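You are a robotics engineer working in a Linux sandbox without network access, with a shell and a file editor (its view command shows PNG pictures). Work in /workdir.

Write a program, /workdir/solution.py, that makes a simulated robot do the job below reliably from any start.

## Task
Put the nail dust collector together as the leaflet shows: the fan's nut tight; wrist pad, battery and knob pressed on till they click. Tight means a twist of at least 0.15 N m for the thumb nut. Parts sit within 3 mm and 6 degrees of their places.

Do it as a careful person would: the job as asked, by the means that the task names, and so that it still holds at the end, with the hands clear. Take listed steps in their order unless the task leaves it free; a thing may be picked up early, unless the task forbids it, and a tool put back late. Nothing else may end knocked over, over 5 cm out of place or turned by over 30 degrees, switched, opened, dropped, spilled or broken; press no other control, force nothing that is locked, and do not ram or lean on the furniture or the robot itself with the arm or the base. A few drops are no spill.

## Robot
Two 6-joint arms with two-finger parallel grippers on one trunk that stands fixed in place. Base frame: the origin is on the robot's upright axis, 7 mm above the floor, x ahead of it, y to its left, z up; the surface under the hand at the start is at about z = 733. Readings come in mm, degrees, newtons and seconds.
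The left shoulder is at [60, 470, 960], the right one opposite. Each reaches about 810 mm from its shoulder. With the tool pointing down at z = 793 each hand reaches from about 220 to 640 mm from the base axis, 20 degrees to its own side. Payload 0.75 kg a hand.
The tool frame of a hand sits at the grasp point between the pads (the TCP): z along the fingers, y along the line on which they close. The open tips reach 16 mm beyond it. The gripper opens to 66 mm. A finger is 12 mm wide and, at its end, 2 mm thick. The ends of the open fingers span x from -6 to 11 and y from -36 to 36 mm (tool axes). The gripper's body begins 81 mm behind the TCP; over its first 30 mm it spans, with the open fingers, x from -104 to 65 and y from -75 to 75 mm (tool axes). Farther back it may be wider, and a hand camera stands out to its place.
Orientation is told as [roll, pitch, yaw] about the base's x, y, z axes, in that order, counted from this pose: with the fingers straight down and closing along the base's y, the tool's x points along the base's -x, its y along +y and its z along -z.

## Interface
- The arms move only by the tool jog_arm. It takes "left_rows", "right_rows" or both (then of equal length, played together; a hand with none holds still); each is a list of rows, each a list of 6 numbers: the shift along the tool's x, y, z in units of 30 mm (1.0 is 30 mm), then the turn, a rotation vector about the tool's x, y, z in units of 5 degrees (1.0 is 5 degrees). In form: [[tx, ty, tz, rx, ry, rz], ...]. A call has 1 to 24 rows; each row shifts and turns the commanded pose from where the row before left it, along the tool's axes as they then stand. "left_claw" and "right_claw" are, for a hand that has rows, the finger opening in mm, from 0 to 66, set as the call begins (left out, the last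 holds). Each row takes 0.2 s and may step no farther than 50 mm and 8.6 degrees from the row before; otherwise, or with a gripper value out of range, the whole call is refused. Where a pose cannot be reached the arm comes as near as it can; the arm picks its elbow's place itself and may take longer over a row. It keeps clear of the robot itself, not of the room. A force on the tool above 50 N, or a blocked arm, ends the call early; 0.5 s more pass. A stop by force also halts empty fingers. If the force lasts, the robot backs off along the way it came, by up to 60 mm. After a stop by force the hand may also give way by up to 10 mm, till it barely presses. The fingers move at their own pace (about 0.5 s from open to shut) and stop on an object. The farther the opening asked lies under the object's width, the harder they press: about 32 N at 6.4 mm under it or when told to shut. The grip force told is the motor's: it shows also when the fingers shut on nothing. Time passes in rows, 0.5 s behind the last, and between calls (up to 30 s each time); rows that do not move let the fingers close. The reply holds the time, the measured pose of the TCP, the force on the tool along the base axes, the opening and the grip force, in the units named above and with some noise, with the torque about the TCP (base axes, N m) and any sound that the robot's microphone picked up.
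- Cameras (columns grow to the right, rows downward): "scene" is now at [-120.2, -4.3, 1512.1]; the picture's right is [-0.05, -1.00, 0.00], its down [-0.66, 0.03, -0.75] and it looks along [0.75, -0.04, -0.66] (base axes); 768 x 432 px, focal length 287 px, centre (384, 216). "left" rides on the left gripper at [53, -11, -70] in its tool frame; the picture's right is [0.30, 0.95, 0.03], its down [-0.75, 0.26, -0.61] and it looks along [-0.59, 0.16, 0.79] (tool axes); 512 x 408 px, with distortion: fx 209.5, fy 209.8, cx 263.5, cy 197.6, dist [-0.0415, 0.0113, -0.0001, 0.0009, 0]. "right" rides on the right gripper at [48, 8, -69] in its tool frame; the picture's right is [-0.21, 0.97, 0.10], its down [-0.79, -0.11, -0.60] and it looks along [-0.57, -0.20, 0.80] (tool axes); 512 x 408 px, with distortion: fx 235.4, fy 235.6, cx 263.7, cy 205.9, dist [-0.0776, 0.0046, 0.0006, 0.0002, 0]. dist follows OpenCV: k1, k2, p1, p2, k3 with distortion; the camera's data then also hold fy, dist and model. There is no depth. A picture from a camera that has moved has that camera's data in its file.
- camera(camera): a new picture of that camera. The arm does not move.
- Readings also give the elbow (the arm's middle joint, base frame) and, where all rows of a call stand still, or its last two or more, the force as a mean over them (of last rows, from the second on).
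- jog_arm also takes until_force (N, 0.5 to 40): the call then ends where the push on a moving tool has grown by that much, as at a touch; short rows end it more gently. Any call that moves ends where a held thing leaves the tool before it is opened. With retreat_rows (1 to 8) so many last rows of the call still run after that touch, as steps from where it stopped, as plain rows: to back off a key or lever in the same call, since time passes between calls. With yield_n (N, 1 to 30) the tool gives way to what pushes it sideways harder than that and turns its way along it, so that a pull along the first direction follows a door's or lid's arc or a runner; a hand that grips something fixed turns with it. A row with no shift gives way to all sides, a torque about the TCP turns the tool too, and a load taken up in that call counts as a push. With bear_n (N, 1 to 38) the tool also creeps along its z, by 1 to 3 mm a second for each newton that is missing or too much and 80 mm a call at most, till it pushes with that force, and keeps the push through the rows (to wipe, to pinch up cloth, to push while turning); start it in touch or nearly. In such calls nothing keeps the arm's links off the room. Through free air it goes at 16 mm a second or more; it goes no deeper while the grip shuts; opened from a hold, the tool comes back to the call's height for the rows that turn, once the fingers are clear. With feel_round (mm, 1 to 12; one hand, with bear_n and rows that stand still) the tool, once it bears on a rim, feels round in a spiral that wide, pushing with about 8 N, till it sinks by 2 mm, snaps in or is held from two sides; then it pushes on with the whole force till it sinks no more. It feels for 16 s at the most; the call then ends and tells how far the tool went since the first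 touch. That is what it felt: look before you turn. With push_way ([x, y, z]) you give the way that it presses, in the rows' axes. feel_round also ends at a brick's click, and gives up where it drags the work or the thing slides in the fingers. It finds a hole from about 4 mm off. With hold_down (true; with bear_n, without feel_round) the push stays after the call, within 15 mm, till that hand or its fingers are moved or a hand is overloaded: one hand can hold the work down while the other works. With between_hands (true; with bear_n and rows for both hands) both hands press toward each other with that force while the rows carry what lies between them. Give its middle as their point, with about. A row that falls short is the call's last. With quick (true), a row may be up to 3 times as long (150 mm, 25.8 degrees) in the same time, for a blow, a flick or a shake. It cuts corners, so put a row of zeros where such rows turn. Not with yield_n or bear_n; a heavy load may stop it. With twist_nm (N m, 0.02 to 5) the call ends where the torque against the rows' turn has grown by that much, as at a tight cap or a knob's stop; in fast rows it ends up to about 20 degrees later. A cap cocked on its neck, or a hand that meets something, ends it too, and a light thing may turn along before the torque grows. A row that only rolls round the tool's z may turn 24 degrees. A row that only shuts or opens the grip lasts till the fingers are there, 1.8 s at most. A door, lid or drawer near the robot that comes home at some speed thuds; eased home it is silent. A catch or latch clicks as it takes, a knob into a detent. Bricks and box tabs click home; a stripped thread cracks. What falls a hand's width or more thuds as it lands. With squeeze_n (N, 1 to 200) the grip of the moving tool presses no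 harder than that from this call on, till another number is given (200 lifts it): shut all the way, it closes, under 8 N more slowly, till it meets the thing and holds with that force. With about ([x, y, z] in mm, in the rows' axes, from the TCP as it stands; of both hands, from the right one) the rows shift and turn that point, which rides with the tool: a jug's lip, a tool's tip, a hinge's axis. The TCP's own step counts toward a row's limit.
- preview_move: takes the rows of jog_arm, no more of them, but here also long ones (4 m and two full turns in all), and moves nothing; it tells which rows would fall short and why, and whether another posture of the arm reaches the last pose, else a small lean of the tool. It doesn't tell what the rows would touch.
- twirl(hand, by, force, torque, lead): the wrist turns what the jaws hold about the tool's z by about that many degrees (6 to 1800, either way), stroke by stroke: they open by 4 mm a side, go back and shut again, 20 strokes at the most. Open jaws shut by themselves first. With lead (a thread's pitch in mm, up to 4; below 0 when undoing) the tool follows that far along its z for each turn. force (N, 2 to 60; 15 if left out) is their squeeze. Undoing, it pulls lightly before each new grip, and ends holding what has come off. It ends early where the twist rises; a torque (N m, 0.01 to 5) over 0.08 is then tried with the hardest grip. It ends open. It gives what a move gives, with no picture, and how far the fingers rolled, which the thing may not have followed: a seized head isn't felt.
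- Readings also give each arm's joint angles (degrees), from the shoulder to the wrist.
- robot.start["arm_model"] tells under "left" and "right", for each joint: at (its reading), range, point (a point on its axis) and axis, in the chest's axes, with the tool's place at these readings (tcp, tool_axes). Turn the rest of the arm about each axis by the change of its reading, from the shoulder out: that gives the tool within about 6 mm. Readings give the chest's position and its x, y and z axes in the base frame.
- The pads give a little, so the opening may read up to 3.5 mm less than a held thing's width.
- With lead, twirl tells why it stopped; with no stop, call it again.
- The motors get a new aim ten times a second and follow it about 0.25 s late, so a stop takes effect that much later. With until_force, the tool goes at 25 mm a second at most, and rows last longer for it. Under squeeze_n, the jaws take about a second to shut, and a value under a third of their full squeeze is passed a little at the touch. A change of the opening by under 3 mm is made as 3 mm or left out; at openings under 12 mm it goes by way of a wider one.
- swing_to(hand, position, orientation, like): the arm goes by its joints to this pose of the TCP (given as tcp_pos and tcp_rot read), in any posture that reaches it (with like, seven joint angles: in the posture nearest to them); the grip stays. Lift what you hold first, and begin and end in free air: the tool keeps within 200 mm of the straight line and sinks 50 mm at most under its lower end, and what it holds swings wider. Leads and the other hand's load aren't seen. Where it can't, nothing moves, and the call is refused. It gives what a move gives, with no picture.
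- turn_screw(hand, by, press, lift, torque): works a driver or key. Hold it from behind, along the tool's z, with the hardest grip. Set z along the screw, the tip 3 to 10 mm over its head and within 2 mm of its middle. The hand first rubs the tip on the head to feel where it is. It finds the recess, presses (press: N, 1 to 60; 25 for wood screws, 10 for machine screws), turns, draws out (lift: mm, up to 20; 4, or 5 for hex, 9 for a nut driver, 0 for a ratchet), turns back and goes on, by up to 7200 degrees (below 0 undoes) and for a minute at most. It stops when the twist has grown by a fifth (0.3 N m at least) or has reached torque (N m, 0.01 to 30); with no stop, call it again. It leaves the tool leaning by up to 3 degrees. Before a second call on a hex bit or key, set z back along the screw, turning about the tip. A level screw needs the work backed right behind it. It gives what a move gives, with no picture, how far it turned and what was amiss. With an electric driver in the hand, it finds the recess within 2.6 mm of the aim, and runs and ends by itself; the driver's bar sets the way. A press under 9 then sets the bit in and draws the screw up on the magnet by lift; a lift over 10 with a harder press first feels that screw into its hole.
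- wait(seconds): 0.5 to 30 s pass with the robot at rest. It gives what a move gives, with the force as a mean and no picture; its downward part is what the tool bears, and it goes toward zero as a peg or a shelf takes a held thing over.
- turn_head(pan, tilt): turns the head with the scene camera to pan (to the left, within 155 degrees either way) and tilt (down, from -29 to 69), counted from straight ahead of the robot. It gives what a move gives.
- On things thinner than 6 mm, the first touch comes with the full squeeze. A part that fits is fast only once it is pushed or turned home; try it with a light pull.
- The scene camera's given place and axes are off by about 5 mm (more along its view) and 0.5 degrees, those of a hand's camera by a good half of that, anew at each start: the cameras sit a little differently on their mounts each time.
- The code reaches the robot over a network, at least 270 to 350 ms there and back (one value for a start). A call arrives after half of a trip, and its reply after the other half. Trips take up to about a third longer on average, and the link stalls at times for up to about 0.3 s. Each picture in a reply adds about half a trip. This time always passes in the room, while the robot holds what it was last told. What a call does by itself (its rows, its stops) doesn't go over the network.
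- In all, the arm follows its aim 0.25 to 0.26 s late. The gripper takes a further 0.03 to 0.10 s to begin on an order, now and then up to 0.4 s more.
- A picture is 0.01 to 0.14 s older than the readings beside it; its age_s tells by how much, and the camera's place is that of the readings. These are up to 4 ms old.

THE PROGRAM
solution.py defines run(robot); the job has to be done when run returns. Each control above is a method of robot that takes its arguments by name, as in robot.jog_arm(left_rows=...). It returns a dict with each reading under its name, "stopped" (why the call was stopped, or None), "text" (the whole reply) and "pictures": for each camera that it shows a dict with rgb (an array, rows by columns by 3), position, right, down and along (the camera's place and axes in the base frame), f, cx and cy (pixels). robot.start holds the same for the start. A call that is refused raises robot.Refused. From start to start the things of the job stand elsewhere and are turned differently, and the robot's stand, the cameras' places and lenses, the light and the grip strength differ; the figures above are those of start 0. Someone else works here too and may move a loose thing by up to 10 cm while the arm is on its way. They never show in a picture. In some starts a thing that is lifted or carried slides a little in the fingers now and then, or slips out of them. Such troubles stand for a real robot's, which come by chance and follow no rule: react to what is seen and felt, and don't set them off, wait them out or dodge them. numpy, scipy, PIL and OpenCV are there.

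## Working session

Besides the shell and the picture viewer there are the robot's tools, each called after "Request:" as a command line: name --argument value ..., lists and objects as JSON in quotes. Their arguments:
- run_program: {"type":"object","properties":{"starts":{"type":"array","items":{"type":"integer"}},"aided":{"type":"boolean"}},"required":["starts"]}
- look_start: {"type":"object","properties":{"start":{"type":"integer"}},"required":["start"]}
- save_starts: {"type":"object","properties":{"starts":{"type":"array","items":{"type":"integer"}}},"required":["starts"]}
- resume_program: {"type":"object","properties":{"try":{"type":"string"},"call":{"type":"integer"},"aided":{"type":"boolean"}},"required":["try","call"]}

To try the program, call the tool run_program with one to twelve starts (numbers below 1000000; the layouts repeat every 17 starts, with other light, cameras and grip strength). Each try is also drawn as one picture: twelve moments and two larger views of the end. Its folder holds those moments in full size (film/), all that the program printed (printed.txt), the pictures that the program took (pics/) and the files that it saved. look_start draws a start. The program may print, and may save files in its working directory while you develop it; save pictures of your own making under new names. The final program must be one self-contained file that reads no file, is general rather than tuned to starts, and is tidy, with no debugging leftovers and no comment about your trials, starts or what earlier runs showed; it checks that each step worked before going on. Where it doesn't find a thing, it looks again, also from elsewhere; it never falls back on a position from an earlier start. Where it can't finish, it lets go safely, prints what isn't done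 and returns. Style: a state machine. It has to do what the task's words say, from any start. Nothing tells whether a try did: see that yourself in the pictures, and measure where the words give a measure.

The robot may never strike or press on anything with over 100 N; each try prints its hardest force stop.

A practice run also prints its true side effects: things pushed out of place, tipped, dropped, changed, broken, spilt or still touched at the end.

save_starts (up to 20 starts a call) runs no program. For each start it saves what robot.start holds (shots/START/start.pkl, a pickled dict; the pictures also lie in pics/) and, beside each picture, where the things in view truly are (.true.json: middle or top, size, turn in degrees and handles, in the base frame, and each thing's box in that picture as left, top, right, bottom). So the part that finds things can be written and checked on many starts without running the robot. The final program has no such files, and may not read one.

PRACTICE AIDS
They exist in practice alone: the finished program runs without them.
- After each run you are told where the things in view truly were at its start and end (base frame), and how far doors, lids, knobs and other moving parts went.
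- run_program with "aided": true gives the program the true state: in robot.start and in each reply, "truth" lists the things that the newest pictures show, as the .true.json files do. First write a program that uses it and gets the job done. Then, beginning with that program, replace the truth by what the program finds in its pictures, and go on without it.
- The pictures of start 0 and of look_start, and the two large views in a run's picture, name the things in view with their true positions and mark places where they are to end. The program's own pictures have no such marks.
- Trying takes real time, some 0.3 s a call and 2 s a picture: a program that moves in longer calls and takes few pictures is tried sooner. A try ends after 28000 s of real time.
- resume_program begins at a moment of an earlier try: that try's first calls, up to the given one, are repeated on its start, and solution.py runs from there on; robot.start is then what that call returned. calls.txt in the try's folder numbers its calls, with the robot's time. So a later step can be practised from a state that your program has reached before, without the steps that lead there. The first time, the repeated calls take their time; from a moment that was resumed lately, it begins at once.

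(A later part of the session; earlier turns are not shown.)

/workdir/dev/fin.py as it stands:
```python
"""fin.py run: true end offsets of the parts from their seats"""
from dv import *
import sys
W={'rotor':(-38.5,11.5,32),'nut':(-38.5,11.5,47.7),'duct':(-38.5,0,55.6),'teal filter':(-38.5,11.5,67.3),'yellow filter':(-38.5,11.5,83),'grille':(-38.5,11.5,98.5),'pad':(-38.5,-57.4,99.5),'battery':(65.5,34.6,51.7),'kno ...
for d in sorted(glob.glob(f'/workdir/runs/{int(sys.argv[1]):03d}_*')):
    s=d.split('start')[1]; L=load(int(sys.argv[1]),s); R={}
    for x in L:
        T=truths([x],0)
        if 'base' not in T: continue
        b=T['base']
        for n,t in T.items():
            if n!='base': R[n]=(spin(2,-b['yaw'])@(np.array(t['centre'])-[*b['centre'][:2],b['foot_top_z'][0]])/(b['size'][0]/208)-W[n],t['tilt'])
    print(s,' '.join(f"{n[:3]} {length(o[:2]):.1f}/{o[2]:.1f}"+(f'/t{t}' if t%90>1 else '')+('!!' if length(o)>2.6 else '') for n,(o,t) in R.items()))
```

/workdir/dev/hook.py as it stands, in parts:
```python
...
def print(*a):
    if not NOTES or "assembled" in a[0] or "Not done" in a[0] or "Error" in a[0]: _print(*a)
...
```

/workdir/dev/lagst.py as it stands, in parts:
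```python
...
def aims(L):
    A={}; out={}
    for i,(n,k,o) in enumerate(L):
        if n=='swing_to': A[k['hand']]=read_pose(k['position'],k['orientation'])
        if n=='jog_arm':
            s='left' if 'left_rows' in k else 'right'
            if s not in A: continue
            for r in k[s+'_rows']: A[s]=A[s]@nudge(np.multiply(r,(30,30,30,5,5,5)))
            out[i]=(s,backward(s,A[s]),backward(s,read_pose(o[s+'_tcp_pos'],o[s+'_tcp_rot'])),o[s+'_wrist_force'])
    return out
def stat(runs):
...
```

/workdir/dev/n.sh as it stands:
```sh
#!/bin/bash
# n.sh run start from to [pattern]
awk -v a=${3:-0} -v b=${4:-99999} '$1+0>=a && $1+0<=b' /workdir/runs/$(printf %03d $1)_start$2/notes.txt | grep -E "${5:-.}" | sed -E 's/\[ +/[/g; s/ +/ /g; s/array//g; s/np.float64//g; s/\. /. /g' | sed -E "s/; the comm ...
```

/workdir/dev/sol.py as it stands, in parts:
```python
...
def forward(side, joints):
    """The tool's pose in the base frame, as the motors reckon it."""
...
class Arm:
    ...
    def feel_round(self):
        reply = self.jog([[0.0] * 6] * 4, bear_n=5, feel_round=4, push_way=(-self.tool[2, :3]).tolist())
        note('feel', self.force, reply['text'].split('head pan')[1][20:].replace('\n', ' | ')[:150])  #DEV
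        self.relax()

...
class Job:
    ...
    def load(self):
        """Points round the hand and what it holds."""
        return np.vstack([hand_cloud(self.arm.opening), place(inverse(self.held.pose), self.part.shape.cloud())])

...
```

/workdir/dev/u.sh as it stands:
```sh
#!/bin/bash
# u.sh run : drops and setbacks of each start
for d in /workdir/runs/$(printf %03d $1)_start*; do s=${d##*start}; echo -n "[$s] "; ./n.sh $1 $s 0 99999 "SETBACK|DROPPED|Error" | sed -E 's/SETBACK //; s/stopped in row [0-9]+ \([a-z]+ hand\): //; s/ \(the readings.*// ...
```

Request:
run_program --starts '[72,77,79,80,82,83,84,68]' --aided true

```text
start 72: the program ran to its end; ended at 1899 s after 729 calls; force stops 0; side effects: none; picture: runs/039_start72/film.png
truly, at the start (base frame, mm): dust collector base middle [421.0, 32.0, 766.0], turned 107.0 degrees; black fan rotor middle [640.0, -331.0, 755.0], turned -90.0 degrees; white fan duct middle [485.0, 457.0, 784.0], turned -76.0 degrees; teal carbon filter middle [389.0, -204.0, 752.0], turned -109.0 degrees; yellow pleated filter middle [437.0, 261.0, 753.0], turned 101.0 degrees; metal grille middle [627.0, -80.0, 751.0], turned 86.0 degrees; thumb nut middle [363.0, 153.0, 746.0], turned -176.0 degrees; pink wrist pad middle [708.0, -271.0, 758.0], turned -13.0 degrees; blue battery pack middle [490.0, -273.0, 757.0], turned -31.0 degrees; black speed knob middle [633.0, 258.0, 754.0], turned 179.0 degrees; filter board middle [484.0, 336.0, 749.0], turned -72.0 degrees
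truly, at the end (base frame, mm): dust collector base middle [363.0, -7.0, 766.0], turned 79.0 degrees; white fan duct middle [356.0, -45.0, 795.0], turned 79.0 degrees; yellow pleated filter middle [344.0, -42.0, 822.0], turned 79.0 degrees; metal grille middle [544.0, 12.0, 747.0], turned 141.0 degrees; pink wrist pad middle [708.0, -271.0, 758.0], turned -13.0 degrees; blue battery pack middle [490.0, -273.0, 757.0], turned -30.0 degrees; black speed knob middle [633.0, 258.0, 754.0], turned 179.0 degrees; filter board middle [484.0, 336.0, 749.0], turned -72.0 degrees; duct board middle [558.0, -258.0, 747.0], turned -89.0 degrees
Not done: grille, pad, battery, knob

start 77: the program ran to its end; ended at 1551 s after 603 calls; force stops 0; side effects: none; picture: runs/039_start77/film.png
truly, at the start (base frame, mm): dust collector base middle [370.0, 97.0, 768.0], turned -119.0 degrees; black fan rotor middle [439.0, 290.0, 757.0], turned -79.0 degrees; white fan duct middle [501.0, 506.0, 784.0], turned 54.0 degrees; teal carbon filter middle [342.0, -139.0, 755.0], turned 87.0 degrees; yellow pleated filter middle [356.0, -309.0, 755.0], turned -39.0 degrees; metal grille middle [474.0, -150.0, 755.0], turned -177.0 degrees; thumb nut middle [463.0, -304.0, 753.0], turned 118.0 degrees; pink wrist pad middle [556.0, -283.0, 763.0], turned 70.0 degrees; blue battery pack middle [275.0, 398.0, 759.0], turned -30.0 degrees; black speed knob middle [262.0, 329.0, 756.0], turned 156.0 degrees; filter board middle [413.0, -205.0, 750.0], turned -86.0 degrees; duct board middle [375.0, 386.0, 748.0], turned -90.0 degrees; leaflet middle [690.0, 127.0, 874.0], turned -81.0 degrees
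truly, at the end (base frame, mm): dust collector base middle [363.0, 110.0, 768.0], turned -112.0 degrees; white fan duct middle [377.0, 146.0, 798.0], turned -112.0 degrees; yellow pleated filter middle [388.0, 142.0, 827.0], turned -112.0 degrees; metal grille middle [387.0, 141.0, 843.0], turned -113.0 degrees; pink wrist pad middle [324.0, 168.0, 842.0], turned 68.0 degrees; blue battery pack middle [370.0, 35.0, 794.0], turned -112.0 degrees; black speed knob middle [306.0, 62.0, 791.0], turned -151.0 degrees; duct board middle [375.0, 386.0, 748.0], turned -90.0 degrees; filter board middle [413.0, -205.0, 750.0], turned -86.0 degrees
The collector is assembled.

start 79: the program ran to its end; ended at 1402 s after 535 calls; force stops 0; side effects: none; picture: runs/039_start79/film.png
truly, at the start (base frame, mm): dust collector base middle [438.0, -78.0, 765.0], turned -174.0 degrees; black fan rotor middle [592.0, 137.0, 754.0], turned -125.0 degrees; white fan duct middle [630.0, 324.0, 782.0], turned -26.0 degrees; teal carbon filter middle [468.0, -247.0, 752.0], turned -16.0 degrees; yellow pleated filter middle [425.0, -400.0, 752.0], turned 92.0 degrees; metal grille middle [658.0, -201.0, 749.0], turned 110.0 degrees; thumb nut middle [373.0, 52.0, 745.0], turned 108.0 degrees; pink wrist pad middle [560.0, -413.0, 760.0], turned -6.0 degrees; blue battery pack middle [406.0, 237.0, 756.0], turned -126.0 degrees; black speed knob middle [710.0, -404.0, 747.0], turned 18.0 degrees; duct board middle [513.0, 237.0, 746.0], turned -102.0 degrees; filter board middle [530.0, -370.0, 748.0], turned -97.0 degrees
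truly, at the end (base frame, mm): dust collector base middle [436.0, -83.0, 765.0], turned -178.0 degrees; black fan rotor middle [474.0, -93.0, 770.0], turned 148.0 degrees; white fan duct middle [474.0, -82.0, 793.0], turned -178.0 degrees; teal carbon filter middle [475.0, -94.0, 805.0], turned -178.0 degrees; yellow pleated filter middle [475.0, -93.0, 820.0], turned -178.0 degrees; metal grille middle [658.0, -201.0, 749.0], turned 110.0 degrees; thumb nut middle [474.0, -94.0, 786.0], turned 135.0 degrees; pink wrist pad middle [560.0, -413.0, 760.0], turned -6.0 degrees; blue battery pack middle [407.0, 237.0, 756.0], turned -127.0 degrees; black speed knob middle [710.0, -404.0, 747.0], turned 18.0 degrees; filter board middle [530.0, -370.0, 748.0], turned -97.0 degrees; duct board middle [514.0, 236.0, 746.0], turned -102.0 degrees
Not done: grille, pad, battery, knob

start 80: the program ran to its end; ended at 251 s after 78 calls; force stops 0; side effects: none; picture: runs/039_start80/film.png
truly, at the start (base frame, mm): dust collector base middle [546.0, -40.0, 770.0], turned -85.0 degrees; black fan rotor middle [639.0, 132.0, 759.0], turned 35.0 degrees; white fan duct middle [642.0, 370.0, 788.0], turned -41.0 degrees; teal carbon filter middle [367.0, -254.0, 757.0], turned 66.0 degrees; yellow pleated filter middle [411.0, -455.0, 757.0], turned -175.0 degrees; metal grille middle [569.0, -263.0, 757.0], turned -21.0 degrees; thumb nut middle [378.0, -19.0, 750.0], turned -64.0 degrees; pink wrist pad middle [588.0, -436.0, 765.0], turned -104.0 degrees; blue battery pack middle [505.0, 327.0, 761.0], turned 91.0 degrees; black speed knob middle [731.0, -353.0, 752.0], turned -31.0 degrees
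truly, at the end (base frame, mm): dust collector base middle [546.0, -40.0, 770.0], turned -85.0 degrees; black fan rotor middle [639.0, 132.0, 759.0], turned 35.0 degrees; white fan duct middle [642.0, 370.0, 788.0], turned -41.0 degrees; teal carbon filter middle [367.0, -254.0, 757.0], turned 66.0 degrees; yellow pleated filter middle [411.0, -455.0, 757.0], turned -175.0 degrees; metal grille middle [569.0, -263.0, 757.0], turned -21.0 degrees; thumb nut middle [378.0, -19.0, 750.0], turned -64.0 degrees; pink wrist pad middle [588.0, -436.0, 765.0], turned -104.0 degrees; blue battery pack middle [505.0, 327.0, 761.0], turned 91.0 degrees; black speed knob middle [731.0, -353.0, 752.0], turned -31.0 degrees; filter board middle [523.0, -363.0, 753.0], turned -83.0 degrees
Not done: rotor, nut, duct, teal filter, yellow filter, grille, pad, battery, knob

start 82: the program ran to its end; ended at 1287 s after 527 calls; force stops 0; side effects: none; picture: runs/039_start82/film.png
truly, at the start (base frame, mm): dust collector base middle [457.0, -75.0, 769.0], turned -79.0 degrees; black fan rotor middle [522.0, 126.0, 758.0], turned -4.0 degrees; white fan duct middle [481.0, 379.0, 785.0], turned 25.0 degrees; teal carbon filter middle [357.0, -456.0, 756.0], turned -86.0 degrees; yellow pleated filter middle [506.0, -281.0, 756.0], turned 174.0 degrees; metal grille middle [342.0, -308.0, 756.0], turned 107.0 degrees; thumb nut middle [309.0, 56.0, 749.0], turned -80.0 degrees; pink wrist pad middle [526.0, -458.0, 766.0], turned 92.0 degrees; blue battery pack middle [404.0, 207.0, 760.0], turned -177.0 degrees; black speed knob middle [483.0, -465.0, 757.0], turned 173.0 degrees; duct board middle [460.0, 204.0, 750.0], turned -85.0 degrees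; filter board middle [424.0, -396.0, 752.0], turned -88.0 degrees; leaflet middle [737.0, -158.0, 875.0], turned -95.0 degrees
truly, at the end (base frame, mm): dust collector base middle [363.0, -105.0, 769.0], turned -54.0 degrees; white fan duct middle [341.0, -74.0, 798.0], turned -54.0 degrees; yellow pleated filter middle [350.0, -67.0, 825.0], turned 126.0 degrees; metal grille middle [350.0, -67.0, 840.0], turned 125.0 degrees; pink wrist pad middle [295.0, -106.0, 842.0], turned 126.0 degrees; blue battery pack middle [428.0, -137.0, 795.0], turned -54.0 degrees; black speed knob middle [373.0, -178.0, 791.0], turned -62.0 degrees; filter board middle [424.0, -396.0, 752.0], turned -88.0 degrees; duct board middle [460.0, 204.0, 750.0], turned -85.0 degrees
The collector is assembled.

start 83: the program ran to its end; ended at 1540 s after 630 calls; force stops 0; side effects: none; picture: runs/039_start83/film.png
truly, at the start (base frame, mm): dust collector base middle [458.0, -110.0, 762.0], turned -177.0 degrees; black fan rotor middle [457.0, 124.0, 751.0], turned -11.0 degrees; white fan duct middle [498.0, 362.0, 778.0], turned 75.0 degrees; teal carbon filter middle [480.0, -308.0, 749.0], turned -173.0 degrees; yellow pleated filter middle [375.0, -500.0, 749.0], turned -20.0 degrees; metal grille middle [297.0, -367.0, 749.0], turned -93.0 degrees; thumb nut middle [374.0, 65.0, 742.0], turned -171.0 degrees; pink wrist pad middle [542.0, -442.0, 759.0], turned 97.0 degrees; blue battery pack middle [327.0, 288.0, 753.0], turned 33.0 degrees; black speed knob middle [464.0, -503.0, 750.0], turned -168.0 degrees; duct board middle [430.0, 214.0, 743.0], turned -90.0 degrees; filter board middle [436.0, -390.0, 745.0], turned -83.0 degrees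; leaflet middle [719.0, -42.0, 869.0], turned -94.0 degrees
truly, at the end (base frame, mm): dust collector base middle [371.0, -61.0, 762.0], turned -174.0 degrees; white fan duct middle [408.0, -57.0, 791.0], turned -174.0 degrees; yellow pleated filter middle [409.0, -69.0, 817.0], turned 6.0 degrees; metal grille middle [410.0, -68.0, 832.0], turned 7.0 degrees; pink wrist pad middle [402.0, -2.0, 833.0], turned 6.0 degrees; blue battery pack middle [312.0, -102.0, 787.0], turned 7.0 degrees; black speed knob middle [304.0, -35.0, 784.0], turned 153.0 degrees; filter board middle [435.0, -390.0, 745.0], turned -83.0 degrees; duct board middle [430.0, 214.0, 743.0], turned -90.0 degrees
The collector is assembled.

start 84: the program ran to its end; ended at 1627 s after 646 calls; force stops 0; side effects: none; picture: runs/039_start84/film.png
truly, at the start (base frame, mm): dust collector base middle [420.0, -72.0, 765.0], turned 175.0 degrees; black fan rotor middle [573.0, 52.0, 754.0], turned 19.0 degrees; white fan duct middle [610.0, 270.0, 781.0], turned -59.0 degrees; teal carbon filter middle [341.0, -312.0, 752.0], turned -162.0 degrees; yellow pleated filter middle [488.0, -329.0, 752.0], turned 81.0 degrees; metal grille middle [344.0, -465.0, 752.0], turned 163.0 degrees; thumb nut middle [442.0, -438.0, 751.0], turned -119.0 degrees; pink wrist pad middle [517.0, -460.0, 762.0], turned 90.0 degrees; blue battery pack middle [391.0, 185.0, 756.0], turned 0.0 degrees; black speed knob middle [369.0, 54.0, 753.0], turned -31.0 degrees; filter board middle [418.0, -397.0, 748.0], turned -90.0 degrees; duct board middle [479.0, 168.0, 746.0], turned -96.0 degrees
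truly, at the end (base frame, mm): dust collector base middle [414.0, -74.0, 765.0], turned 171.0 degrees; white fan duct middle [451.0, -80.0, 793.0], turned 171.0 degrees; yellow pleated filter middle [449.0, -92.0, 820.0], turned 171.0 degrees; metal grille middle [450.0, -91.0, 835.0], turned 171.0 degrees; pink wrist pad middle [460.0, -26.0, 836.0], turned -9.0 degrees; blue battery pack middle [345.0, -96.0, 790.0], turned -9.0 degrees; black speed knob middle [356.0, -30.0, 787.0], turned 25.0 degrees; filter board middle [417.0, -397.0, 748.0], turned -90.0 degrees
The collector is assembled.

start 68: the program ran to its end; ended at 1684 s after 686 calls; force stops 0; side effects: none; picture: runs/039_start68/film.png
truly, at the start (base frame, mm): dust collector base middle [526.0, 29.0, 759.0], turned -168.0 degrees; black fan rotor middle [584.0, 183.0, 748.0], turned -47.0 degrees; white fan duct middle [508.0, 364.0, 777.0], turned 47.0 degrees; teal carbon filter middle [477.0, -335.0, 746.0], turned 8.0 degrees; yellow pleated filter middle [435.0, -205.0, 746.0], turned 104.0 degrees; metal grille middle [615.0, -144.0, 746.0], turned 116.0 degrees; thumb nut middle [403.0, 164.0, 739.0], turned -66.0 degrees; pink wrist pad middle [627.0, -289.0, 756.0], turned -76.0 degrees; blue battery pack middle [389.0, 451.0, 750.0], turned -170.0 degrees; black speed knob middle [690.0, -240.0, 741.0], turned -60.0 degrees; duct board middle [499.0, 330.0, 740.0], turned -103.0 degrees; filter board middle [514.0, -249.0, 742.0], turned -76.0 degrees
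truly, at the end (base frame, mm): dust collector base middle [339.0, -39.0, 759.0], turned -168.0 degrees; white fan duct middle [376.0, -31.0, 788.0], turned -168.0 degrees; yellow pleated filter middle [378.0, -43.0, 815.0], turned -168.0 degrees; metal grille middle [379.0, -43.0, 830.0], turned -167.0 degrees; pink wrist pad middle [364.0, 24.0, 832.0], turned -167.0 degrees; blue battery pack middle [282.0, -87.0, 785.0], turned 12.0 degrees; black speed knob middle [268.0, -19.0, 782.0], turned 1.0 degrees; duct board middle [499.0, 330.0, 740.0], turned -103.0 degrees; filter board middle [515.0, -249.0, 742.0], turned -76.0 degrees
The collector is assembled.
```

```bash
cd /workdir/dev; ./u.sh 39; python fin.py 39
```

```text
[68]  | 267 it does not go in | 285 something is in the way x3
[72]  | 154 something is in the way x3 | 465 the held thing left the tool | 476 no grasp reaches it | 489 it is not where it was x4 | 599 it is not in the fingers x2 | 637 no grasp reaches it x3
[77]  | 39 it is not where it was x2 | 290 something is in the way | 295 the held thing left the tool | 375 something is in the way | 555 it is not where it was
[79]  | 234 something is in the way | 367 no grasp reaches it x3 | 409 it is not where it was | 424 no grasp reaches it x3 | 462 the arm was blocked | 484 no grasp reaches it x2 | 519 the arm was blocked (forearm on something outside) | 531 no grasp reaches it
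[80]  | 37 there is no free place within reach x14
[82] 
[83]  | 242 it is not where it was x2
[84]  | 60 something is in the way | 66 it cannot be seated as it is held | 136 the held thing left the tool | 279 something is in the way
68 rot 0.8/-0.9 duc 0.5/-0.3 tea 0.8/0.0 yel 1.2/-0.6 gri 0.8/-1.0 nut 0.8/-0.5 pad 1.0/-0.0 bat 0.9/0.6/t2 kno 0.0/0.0
72 rot 0.9/-0.7 duc 0.6/-0.1 tea 0.9/-0.7 yel 0.6/-0.2 gri 208.7/-91.4!! nut 0.5/-0.2 pad 370.2/-81.3!! bat 371.0/-34.5!! kno 308.5/-35.1!!
77 rot 0.8/-0.3 duc 0.6/0.9 tea 0.4/0.1 yel 0.4/2.2/t2 gri 1.5/2.5/t2!! nut 0.4/0.8 pad 0.3/0.5 bat 0.9/0.8/t2 kno 0.4/0.3
79 rot 0.1/-0.4 duc 0.4/-0.5 tea 1.4/-0.0 yel 0.9/-0.4 gri 217.4/-88.3/t3!! nut 1.1/0.2 pad 405.3/-78.1!! bat 364.8/-34.4!! kno 499.0/-41.0!!
80 rot 157.5/-16.0!! duc 384.7/-10.6!! tea 315.0/-53.3!! yel 476.4/-69.0!! gri 262.8/-84.5!! nut 177.1/-40.7!! pad 441.4/-77.5!! bat 436.8/-33.7!! kno 324.8/-40.2!!
82 rot 0.9/-0.7 duc 0.4/-0.1 tea 1.5/0.4 yel 0.5/-0.2 gri 0.5/-0.6 nut 0.1/-0.2 pad 1.6/0.5 bat 0.9/0.8 kno 0.7/-0.7
83 rot 0.9/-0.2 duc 0.4/0.8 tea 0.6/0.3 yel 1.0/-0.0 gri 0.5/-0.1 nut 0.5/0.5 pad 0.8/-0.1 bat 1.3/0.6 kno 0.8/-0.0
84 rot 0.6/-0.2 duc 0.2/-0.3 tea 1.1/0.3 yel 1.1/-0.0 gri 0.7/-0.1 nut 0.6/0.5 pad 1.5/-0.1 bat 1.5/0.6 kno 0.7/-0.0
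```

```bash
cd /workdir/dev; cat > q1.py <<'E'
from lagst import *
stat([(39,s) for s in (68,72,77,79,82,83,84)])
for s,e in((68,285),(72,154),(77,290),(79,234),(84,60)):
    L=load(39,s); A=aims(L); N={int(l.split()[0]):l for l in open(f'/workdir/runs/039_start{s}/notes.txt') if ' moved ' in l}
    print(s,A[e][2].round(0))
    for i in range(e-5,e+1): print(i,N[i].split()[2],np.array(N[i].split('[')[1].split()[:3],float),(A[i][2]-A[i][1]).round(1)[[1,2,4]],A[i][3])
E
python q1.py 2>/dev/null
```

```text
[(39, 68), (39, 72), (39, 77), (39, 79), (39, 82), (39, 83), (39, 84)] attempts 3.654028436018957 211
  0 mean [ 0.17   nan -0.14 -0.15  0.25  0.22] sd [0.16  nan 0.56 0.31 0.35 0.35] rep [0.13  nan 0.41 0.28 0.28 0.28]
  1 mean [ 0.17  0.36 -0.11 -0.15  0.17  0.18] sd [0.16 0.52 0.7  0.3  0.39 0.32] rep [0.11 0.29 0.5  0.23 0.31 0.24]
   unmoved [0.07 0.16 0.23 0.16 0.25 0.23]
68 [-57.  42.  70.   5.  65. 114.]
280 111111 [1.7 2.  0.9] [ 0.4 -0.   0.1] [1.4, -2.0, 0.4]
281 100011 [ 0.9  1.1 -0.6] [ 0.6 -0.   0.7] [-1.3, 0.9, 1.5]
282 000100 [ 0.6  1.1 -0.7] [ 0.6 -0.   0.7] [-0.7, 1.7, 2.1]
283 000110 [-0.8  1.4 -1.7] [0.7 0.2 0.8] [-1.9, 1.4, -0.3]
284 001001 [ 1.8  0.2 -0.8] [ 0.3 -0.2 -0.1] [3.3, -2.0, 5.9]
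285 100001 [ 0.2  4.8 -4.4] [ 0.3  0.5 -0.1] [-0.2, 0.5, -0.2]
72 [-57.  51.  56.  -6.  67.  32.]
149 001111 [ 2.9 -7.4  6.8] [ 1.8 -1.9  1.4] [0.2, -1.4, 1.8]
150 111111 [ 3.3  2.3 -2.9] [ 1.1 -0.7  0.6] [0.8, 0.6, 1.4]
151 000101 [-1.5  0.  -6. ] [ 1.7 -1.2  1.1] [-2.8, 5.1, 0.9]
152 001111 [ 3.7 -4.1  3.2] [ 1.9 -1.4  1. ] [1.0, -2.2, 0.9]
153 111111 [ 2.1 -1.6 -0.7] [ 1.8 -2.3  1.6] [1.0, -0.6, 0.4]
154 000111 [-4.1  2.9 -4.8] [ 2.  -2.1  2. ] [-2.7, 5.9, 2.4]
77 [59. 51. 50.  8. 41. -4.]
285 111111 [ 4.5 -0.5 -5.1] [ 2.3 -2.8  1.7] [-0.7, 0.6, 1.2]
286 111111 [ 1.7  2.4 -3.3] [ 2.2 -2.6  1.5] [1.1, 1.5, 2.0]
287 111111 [ 1.9  1.7 -5.6] [ 2.3 -2.2  1. ] [-1.5, -3.4, 0.6]
288 111111 [ 1.4  2.3 -2.7] [ 2.4 -2.8  1.8] [-3.0, -5.1, -0.8]
289 111111 [ 2.2  3.1 -0.1] [ 2.2 -2.6  1.3] [1.1, -0.2, 0.8]
290 001010 [ 2.2  3.6 10.3] [ 2.2 -1.6  0.9] [-2.9, -4.1, 0.3]
79 [-25.  61.  43.  31.  62.  84.]
229 100111 [-2.   1.7 -3.7] [ 1.5 -1.3  0.8] [-8.6, 4.4, 2.3]
230 111111 [ 3.4 -1.3 -0.7] [ 1.7 -1.9  0.7] [2.6, -1.3, 0.9]
231 100111 [-3.4  0.9 -3.2] [ 1.7 -1.5  1.2] [-6.5, 3.7, 1.7]
232 111111 [ 2.3 -2.5  1.7] [ 1.5 -1.8  0.9] [1.6, -1.6, 1.8]
233 100111 [-0.7  0.  -3.8] [ 1.8 -1.6  0.7] [-2.6, 1.4, 0.6]
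234 001111 [ 7.4 -3.8  9.7] [ 2.4 -3.   1.5] [0.2, 0.6, 1.2]
84 [-57.  59.  46.  12.  48. 152.]
55 000111 [-1.3  1.9 -7.3] [ 0.5  1.3 -0.7] [2.5, -5.2, 0.8]
56 111111 [-1.1  0.6 -1.9] [0.4 0.1 0.1] [0.8, 0.2, 1.5]
57 000111 [-1.   0.8 -3.6] [ 0.5  0.4 -0. ] [1.6, -2.3, 1.3]
58 001011 [-1.7  2.4 -6.4] [ 0.6  1.  -0.4] [2.7, -4.0, 1.9]
59 111111 [ 0.8 -0.5 -1.6] [ 0.8 -0.4  0.2] [-0.2, 0.2, 1.1]
60 000110 [-2.6  3.1 -9.1] [ 0.8  0.5 -0.3] [3.0, -4.2, -0.1]
```

```bash
cd /workdir/dev; cat > q1.py <<'E'
from lagst import *
for s,a,e in((77,245,290),(72,125,154)):
    L=load(39,s); A=aims(L)
    for i in range(a,e+1):
        if L[i][0]=='swing_to': print(i,'swing',L[i][1]['hand'])
        if i in A and A[i][0]==A[e][0]:
            sd,aim,j,F=A[i]; print(i,len(L[i][1][sd+'_rows']),j[1:3].round(0),(j-aim).round(1),(forward(sd,j)-forward(sd,aim))[:3,3].round(1),F,L[i][2]['text'].split('head pan')[1][20:].replace('\n','|')[:90])
E
python q1.py 2>/dev/null | sed -E 's/ +/ /g'
```

```text
249 swing left
263 20 [ 20. 125.] [-0.1 0.7 -0.9 -0.5 0.2 0.5] [ 3.7 1.6 -1.2] [1.5, 1.0, 2.2] 
264 6 [ 25. 125.] [-0.1 0.9 -0.5 -1.1 0.1 1.6] [-0.3 -1. -5.5] [-2.6, -1.9, 2.0] 
266 4 [ 28. 122.] [-0.2 1. -0.7 -1.5 0.3 1.8] [-0.3 -0.4 -5.6] [-3.1, -2.3, 1.9] 
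267 7 [ 29. 123.] [ 0.1 0.9 -1.3 -1.3 0.3 1.6] [ 2.8 3.9 -1.7] [0.8, 0.3, 1.3] 
268 5 [ 29. 123.] [ 0.3 0.9 -1.2 -0.7 0.2 1. ] [ 1.4 4.7 -2.4] [0.6, 2.4, 3.0] 
269 5 [ 29. 123.] [ 0.2 0.9 -1.2 -1.7 0.1 1.9] [ 1. 3.3 -3. ] [-0.1, 0.3, 1.3] 
270 5 [ 29. 123.] [ 0.1 0.9 -1.1 -0.9 -0. 1.4] [ 3. 2.5 -2.9] [1.2, 0.6, 1.6] 
271 5 [ 29. 123.] [ 0. 0.9 -1. -0.6 0.1 1.1] [ 2.5 2.5 -2.8] [1.3, -0.3, 0.5] 
273 5 [ 29. 123.] [ 0.3 1. -1.1 -1.1 -0.1 1.6] [ 1.5 3.2 -3.7] [2.1, -0.8, 0.8] 
275 5 [ 29. 123.] [ 0.3 0.9 -1.1 -1.2 -0.2 1.7] [ 1.6 2.7 -3.8] [0.5, -0.3, 6.6] 
276 12 [ 22. 122.] [ 0.1 3. -1. -1.2 -0.2 1.4] [ -0.7 -1.1 -19. ] [0.9, 0.6, -2.0] 
278 24 [29. 67.] [-0.7 1.4 -0.6 0.7 0.8 -0.6] [ 6.6 -1. -12.4] [-1.6, -5.7, -1.1] 
279 1 [30. 67.] [-0.7 1.4 -0.6 0.7 0.7 -0.5] [ 6.7 -0.5 -12.3] [-1.3, -5.5, -0.8] 
281 14 [49. 54.] [-0.2 2.1 -1.7 -0.4 1.5 0.6] [ 1.8 -0.6 -16.2] [-4.8, -6.0, -1.2] 
282 8 [49. 55.] [-0.6 4.5 -2.9 0.2 1.7 0.1] [ 6.1 -0.3 -36.5] [4.7, 6.8, -0.7] 
284 6 [49. 51.] [-0.5 3.2 -1.7 0. 1. 0.2] [ 5.4 -1.6 -28.4] [-2.2, -4.2, -1.8] 
285 6 [51. 52.] [-0.3 2.3 -2.8 0.2 1.7 -0.2] [ 3.7 1.7 -10.2] [-0.7, 0.6, 1.2] 
286 8 [51. 52.] [-0.1 2.2 -2.6 0.1 1.5 0.1] [ 2.1 2.6 -9.8] [1.1, 1.5, 2.0] 
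287 8 [51. 53.] [-0.2 2.3 -2.2 0.2 1. -0. ] [ 2.4 1.8 -13.6] [-1.5, -3.4, 0.6] 
288 8 [51. 52.] [-0.1 2.4 -2.8 -0.2 1.8 0.4] [ 2. 2.4 -11.8] [-3.0, -5.1, -0.8] 
289 7 [51. 53.] [-0.1 2.2 -2.6 -0.1 1.3 0.3] [ 2.8 2.8 -10.5] [1.1, -0.2, 0.8] 
290 5 [51. 50.] [-0.1 2.2 -1.6 -0.2 0.9 0.3] [ 1.8 0.3 -16.3] [-2.9, -4.1, 0.3] 
127 20 [31. 97.] [ 0.8 1.3 -0.3 -0. 0.9 0.1] [ 0.8 6.6 -8.1] [-3.2, 3.0, 1.8] 
128 6 [34. 98.] [ 0.9 1.3 -1.5 -0.1 1.4 0.2] [ 5.1 2.8 -4.1] [0.2, -0.5, 2.2] 
130 5 [36. 98.] [ 0.9 1.3 -1.1 -0.3 1.2 0.5] [ 3.1 4.1 -5.7] [-0.9, 1.4, 1.6] 
131 5 [36. 98.] [ 0.8 1.5 -1.2 -0.3 0.8 0.3] [ 4.4 2.5 -6.5] [1.2, -0.4, 1.0] 
132 7 [37. 98.] [ 0.6 0.9 -1. -0.2 0.6 0.1] [ 4. 1.2 -3.4] [-0.7, 2.5, 5.9] 
133 5 [37. 98.] [ 0.8 1. -1.2 -0.2 0.8 0.3] [ 5.2 1.8 -3.1] [-0.8, 1.8, 9.8] 
134 5 [37. 97.] [ 0.7 1.1 -1.3 -0. 1.3 0. ] [ 4.2 2. -3.2] [-2.9, 2.8, 16.7] 
135 5 [37. 98.] [ 0.8 1.1 -1.3 -0.5 1.2 0.7] [ 4. 1.6 -3.1] [-4.3, 3.3, 15.9] 
136 5 [37. 98.] [ 0.7 1.1 -1.3 -0.2 1.4 0.2] [ 3.2 2. -2.9] [-2.9, 3.1, 10.6] 
137 5 [37. 98.] [ 0.7 1.1 -1.2 -0.5 1.5 0.6] [ 2.6 1.9 -3. ] [-3.6, 2.2, 18.1] 
139 5 [37. 98.] [ 0.7 1.1 -1.2 -0.3 1.1 0.6] [ 4.2 2. -3.3] [-2.2, 1.3, 8.2] 
140 14 [32. 96.] [ 0.7 3.8 -0.5 -0.5 0.5 0.5] [ -3. 8.1 -26.8] [0.1, 0.0, -2.6] 
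142 16 [34. 62.] [ 1. 1.5 -0.7 -0.5 0.7 0.8] [ 6.5 3.5 -9.8] [-4.2, 6.2, -0.9] 
144 10 [49. 55.] [ 1. 1.4 -0.4 -0.5 0.8 0.7] [ 5.3 7.3 -12. ] [-3.7, 6.1, 0.1] 
145 8 [49. 55.] [ 1. 3.3 -2.4 -0.7 1.8 0.6] [ 6.4 5. -21.1] [3.0, -4.3, -0.2] 
147 2 [49. 56.] [ 0.8 3. -1.9 -0.7 1.5 0.4] [ 4.3 4.8 -20.5] [2.1, -4.6, 0.5] 
148 6 [51. 57.] [ 0.7 1.5 -1.3 -0.4 0.9 0.2] [ 4.8 3.2 -8.5] [-2.3, 3.0, 1.0] 
149 5 [51. 54.] [ 0.7 1.8 -1.9 -0.9 1.4 0.8] [ 4.1 1.6 -7.6] [0.2, -1.4, 1.8] 
150 7 [51. 58.] [ 1. 1.1 -0.7 -0.8 0.6 0.8] [ 6.1 5. -7.6] [0.8, 0.6, 1.4] 
151 5 [51. 57.] [ 0.9 1.7 -1.2 -0.5 1.1 0.4] [ 5. 5.3 -10.9] [-2.8, 5.1, 0.9] 
152 5 [51. 55.] [ 0.9 1.9 -1.4 -0.3 1. 0.3] [ 6.1 4.7 -11.7] [1.0, -2.2, 0.9] 
153 7 [51. 56.] [ 0.8 1.8 -2.3 -0.7 1.6 0.7] [ 6. 2. -6.5] [1.0, -0.6, 0.4] 
154 5 [51. 56.] [ 0.7 2. -2.1 -0.7 2. 0.4] [ 3.6 3.7 -9.8] [-2.7, 5.9, 2.4] 
```

```bash
cd /workdir; ls; wc -l src/*.py; ls dev; cat src/f_arm.py
```

```text
dev
pics
runs
shots
solution.py
src
start0
   130 src/a_geometry.py
   105 src/b_outline.py
   239 src/c_parts.py
   243 src/d_vision.py
   174 src/e_calibration.py
   189 src/f_arm.py
   192 src/g_bench.py
   250 src/h_planner.py
   738 src/i_job.py
  2260 total
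aims.py
all.sh
an4.py
an5.py
an6.py
an7.py
an8.py
ba1.py
ba2.py
ba3.pkl
ba3.py
build.py
cal1.py
cal3.pkl
cams3.pkl
click1.py
corpus.pkl
corpus.py
dips.py
dv.py
e1.py
e2.py
e3.py
e4.py
e5.py
e6.py
ed.py
ev.py
ex1.py
ex2.py
ex3.py
ex4.py
ex5.py
ex6.py
ex_lib.py
fin.py
fing.py
fr1.py
hook.py
kin.pkl
lagst.py
lay.py
lay0.pkl
lay1.pkl
lay10.pkl
lay11.pkl
lay12.pkl
lay13.pkl
lay14.pkl
lay15.pkl
lay16.pkl
lay2.pkl
lay3.pkl
lay4.pkl
lay5.pkl
lay6.pkl
lay7.pkl
lay8.pkl
lay9.pkl
lf1.py
ma.py
mk.py
mm.py
mv.py
mz.py
n.sh
o1
o2
ov.py
p.py
q1.py
q2.py
q3.py
q4.py
q5.py
q6.py
r1.py
reach.py
res.sh
rot1.py
rot2.py
rotT.pkl
s.sh
sc1.py
sol.py
src_032
src_034
st.py
sv1.py
t1.py
t2.py
t_drop.py
t_ins.py
t_knob.py
t_rep.py
t_res.py
t_survey.py
t_wait.py
tint.py
tl.py
u.sh
vis0.py


# ---------------------------------------------------------------- moving an arm

class Setback(Exception):
    """A step that did not work out, and from which the job can go on another way."""


class Arm:
    """Drives one arm by its joints.

    The joints stick and rest off their aim. Coming in along the same short run-up makes that offset (lag)
    repeat, so that it can be measured and aimed off; and a joint that is left alone stays where it is."""
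    RUN_UP = np.array([0.8, -4.2, -1.5, -1.3, 1.3, 1.3])
    SCATTER = np.array([0.1, 0.15, 0.2, 0.1, 0.13, 0.13])  # by how much a joint misses after its run-up
    SINKING = np.array([0.0, 0.25, 0.55, 0.1, -0.25, -0.1])  # where the joints rest from their aim after a small move down
    STIFFNESS = np.array([4.5, 4.5, 5.0, 2.0, 2.0, 2.0])  # N m per degree

    def __init__(self, robot, side, calibration):
        self.robot, self.side, self.calibration = robot, side, calibration
        self.home = backward(side, shift(300, 450 * np.sign(SHOULDERS[side][1]), 1050) @ turn(y=180))
        self.lags = np.array([self.trail(self.home, -self.RUN_UP)] * 2)
        self.clicked = False
        self.first_shot = robot.start['pictures'][side]
        self.read(robot.start)
        self.lose_aim()

    def read(self, reply):
        self.joints = backward(self.side, read_pose(reply[self.side + '_tcp_pos'], reply[self.side + '_tcp_rot']))
        self.opening = max(0.0, reply[self.side + '_grip_width'])
        self.force = np.array(reply[self.side + '_wrist_force'])
        self.clicked |= any(sound in reply['text'].partition('heard')[2] for sound in ('click', 'snap'))

    def lose_aim(self):
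        """After a move that ended by itself, the pose that the motors aim at is only roughly known."""
        self.aim, self.aim_known = self.joints, False

    @property
    def tool(self):
        return self.calibration.tool(self.side, self.joints)

    def solve(self, tools):
        return self.calibration.joints(self.side, tools)

    def shot(self):
        return self.robot.camera(camera=self.side)['pictures'][self.side]

    def look(self):
        return self.calibration.picture(self.side, self.joints, self.shot(), self.opening)

    def edges_in_view(self, joints, opening, shape, pose, screens):
        """How many edge points of the shape the hand camera would see."""
        picture = self.calibration.picture(self.side, joints, self.first_shot, opening)
        return picture.shows(picture.pixels(shape.seen_from(pose, picture.eye, screens)[0])).sum()

    def swing(self, joints):
        pose, sign = forward(self.side, joints), -np.sign(SHOULDERS[self.side][1])
        self.read(self.robot.swing_to(hand=self.side, position=pose[:3, 3].tolist(), orientation=np.array(pose_angles(pose)).tolist(),
                                      like=np.insert(joints * (sign, 1, 1, sign, 1, sign), 2, 0).tolist()))
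        self.aim, self.aim_known = joints, True
        if np.abs(self.joints - joints).max() > 6:
            self.lose_aim()
            raise Setback('the arm did not get there')

    def jog(self, rows, **options):
        reply = self.robot.jog_arm(**{self.side + '_rows': rows}, **options)
        self.read(reply)
        return reply

    def follow(self, waypoints, pace=30.0, opening=None, pause=1):
        """Moves the aim through these joint angles by at most `pace` mm a row."""
        poses = [forward(self.side, self.aim)]
        for start, end in zip([self.aim] + waypoints, waypoints):
            for count in itertools.count(1):
                leg = [forward(self.side, joints) for joints in np.linspace(start, end, count + 1)]
                steps = np.array([between(*pair) for pair in zip(leg, leg[1:])])
                if length(steps[:, :3]).max() <= pace and length(steps[:, 3:]).max() <= 8.4:
                    break
            poses += leg[1:]
        rows = [(between(*pair) / (30, 30, 30, 5, 5, 5)).tolist() for pair in zip(poses, poses[1:])] + [[0.0] * 6] * pause
        claw = {} if opening is None else {self.side + '_claw': float(np.clip(opening, 0, 66))}
        for first in range(0, len(rows), 24):
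            reply = self.jog(rows[first:first + 24], **claw)
            if reply['stopped'] or 'out of reach' in reply['text']:
                self.lose_aim()
                raise Setback(reply['stopped'] or 'out of reach')
        self.aim = ([self.aim] + waypoints)[-1]

    def grip(self, opening):
        self.follow([], opening=opening, pause=5)

    def slide(self, vector, pace=8.0):
        """Moves the tool along a straight line."""
        shares = np.linspace(0, 1, math.ceil(length(vector) / 20) + 1)[1:]
        self.glide([self.solve(shift(*np.multiply(vector, share)) @ self.tool) for share in shares], pace)

    def trail(self, joints, heading):
        """About how far the joints rest from their aim after a move in these directions."""
        reach = length((forward(self.side, joints)[:3, 3] - SHOULDERS[self.side])[:2])
        return np.where(np.less(heading, 0), (0.15, reach / 205, 1.0, 0.15, 0.3, 0.15), (-0.15, 0.3, -0.1, -0.25, -0.25, -0.15))

    def glide(self, waypoints, pace=8.0, opening=None):
        """Takes the joints themselves through the waypoints, with the aim running ahead of them."""
        aims, at = [], self.joints
        offset = np.clip(at - self.aim, self.trail(at, 1), self.trail(at, -1))
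        for goal in np.clip(waypoints, JOINT_RANGE[0] - 2, JOINT_RANGE[1] + 2):
            before, offset = offset, np.where(np.abs(goal - at) > 0.15, self.trail(goal, goal - at), offset)
            aims += [at - offset] * int(np.abs(offset - before).max() > 0.35) + [goal - offset]
            at = goal
        self.follow(aims, pace, opening)

    def motion(self, point):
        """For each joint, how a degree of it shifts a point that rides with the tool, and turns the tool."""
        local = inverse(self.tool) @ shift(*point)
        return np.array([between(shift(*point), self.calibration.tool(self.side, self.joints + step) @ local)
                         for step in np.eye(6) * 0.1]) * 10

    def settle(self, goal, point, tolerance):
        """Corrects the joints that promise most, again and again, till the tool is at the goal.

        tolerance: how far the point may be off sideways and in height, and the tool in tilt and in yaw."""
        scale, local = np.array(tolerance)[[0, 0, 1, 2, 2, 3]], inverse(goal) @ shift(*point)
        sets, last = np.array([(1,) * 6, *list(itertools.product((0, 1), (0,), *[(0, 1)] * 4))[1:]]), np.inf
        for attempt in range(12):
            miss = between(shift(*point), self.tool @ local) / scale
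            if length(miss) < 1 + attempt / 10:
                break
            if attempt > 5 and length(miss[:3] * scale[:3]) > 6:
                raise Setback('something is in the way')
            slopes, options = (self.motion((self.tool @ local)[:3, 3]) / scale).T, []
            for moved in sets if length(miss) < max(3, 0.6 * last) else sets[:1]:
                change = -np.linalg.pinv(slopes * moved) @ miss
                options.append((length(miss + slopes @ change) ** 2 + np.square(slopes * moved * self.SCATTER).sum() / 2, moved, change))
            _, moved, change = min(options, key=lambda option: option[0])
            lag, last = self.lags[moved[1]], np.inf if moved[1] else length(miss)
            aim = np.where(moved, self.joints + change - lag, self.aim)
            self.follow([aim + self.RUN_UP * moved * share for share in ((1, 1, 0.6, 0.25, 0) if moved[1] else (1, 1, -0.15, 0))])
            lag[:] = np.clip(lag + np.clip(self.joints - aim - lag, -0.5, 0.5) * moved * 0.4, -1.4, 1.4)
            note('  moved', ''.join(map(str, moved)), between(shift(*point), self.tool @ local))  #DEV
        note('settled', attempt, miss * scale)  #DEV

    def creep(self, vector, point):
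        """Shifts a point that rides with the tool a little way down or aside, by the shoulder and the wrist alone."""
        change = np.linalg.pinv(self.motion(point)[:, [0, 1, 2, 5]].T * (0, 1, 0, 1, 1, 1)) @ (*vector, 0)
        self.follow([self.joints + change + np.clip(change, -0.2, 0.2) * (0, 0, 0, 1, 1, 1) - self.SINKING], 5)

    def descend(self, goal, point, tolerance, height, overshoot):
        """Settles that high over the goal, on the arc along which the shoulder then takes the point there."""
        local = place(inverse(goal), point)
        self.glide([self.solve(shift(z=height + 14) @ goal)], 5)
        way = self.motion(place(self.tool, local))[1, :3]
        way /= way[2]
        self.settle(shift(*way * height) @ goal, point + way * height, tolerance)
        self.creep(way * (point[2] - overshoot - place(self.tool, local)[2]), place(self.tool, local))

    def feel_round(self):
        reply = self.jog([[0.0] * 6] * 4, bear_n=5, feel_round=4, push_way=(-self.tool[2, :3]).tolist())
        note('feel', self.force, reply['text'].split('head pan')[1][20:].replace('\n', ' | ')[:150])  #DEV
        self.relax()

    def relax(self):
        self.swing(self.joints - (self.trail(self.joints, 1) + self.trail(self.joints, -1)) / 2)

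    def roll(self, angle, step=24.0, **options):
        """Turns the last joint alone to that angle; tells whether it got there without a stop."""
        count = math.ceil(abs(angle - self.aim[5]) / step + 0.01)
        reply = self.jog([[0.0] * 5 + [float(angle - self.aim[5]) / count / 5]] * count, **options)
        note('roll', angle, options, self.joints[5], np.array(reply[self.side + '_moment']) * 100, self.opening, reply['text'].split('head pan')[1][20:].replace('\n', ' | ')[:150]) if options else None  #DEV
        self.aim = np.r_[self.aim[:5], angle]
        if reply['stopped']:
            self.relax()
        return not reply['stopped']

    def strain(self, force, point, aside=(0, 0)):
        """Aims so that the tool, moved aside from where it is, pushes straight down with that force at a point in its own frame."""
        motion = self.motion(place(self.tool, point))[:, 2]
        slack = self.trail(self.joints, -motion) * (np.abs(motion) > 0.7)
        self.follow([self.solve(shift(*aside) @ self.tool) - slack - np.degrees(motion * force) / 1000 / self.STIFFNESS], 3)

    def push(self, point, most, depth=np.inf):
        """Pushes down ever harder and against any drift, till there is a click or the point has sunk that deep or slides off."""
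        first, tip = self.tool, (0, 0, TIP)
        for force in [*range(6, most + 1, 5)] + [most] * 2 * (most > 0):
            sunk, drift = (place(first, point) - place(self.tool, point))[2], (place(self.tool, tip) - place(first, tip))[:2]
            if self.clicked or sunk > depth or length(drift) > 6:
                break
            self.strain(force, point, -2 * drift)
            note('  push', force, self.force, place(self.tool, tip) - place(first, tip), self.clicked)  #DEV
        self.relax()
```

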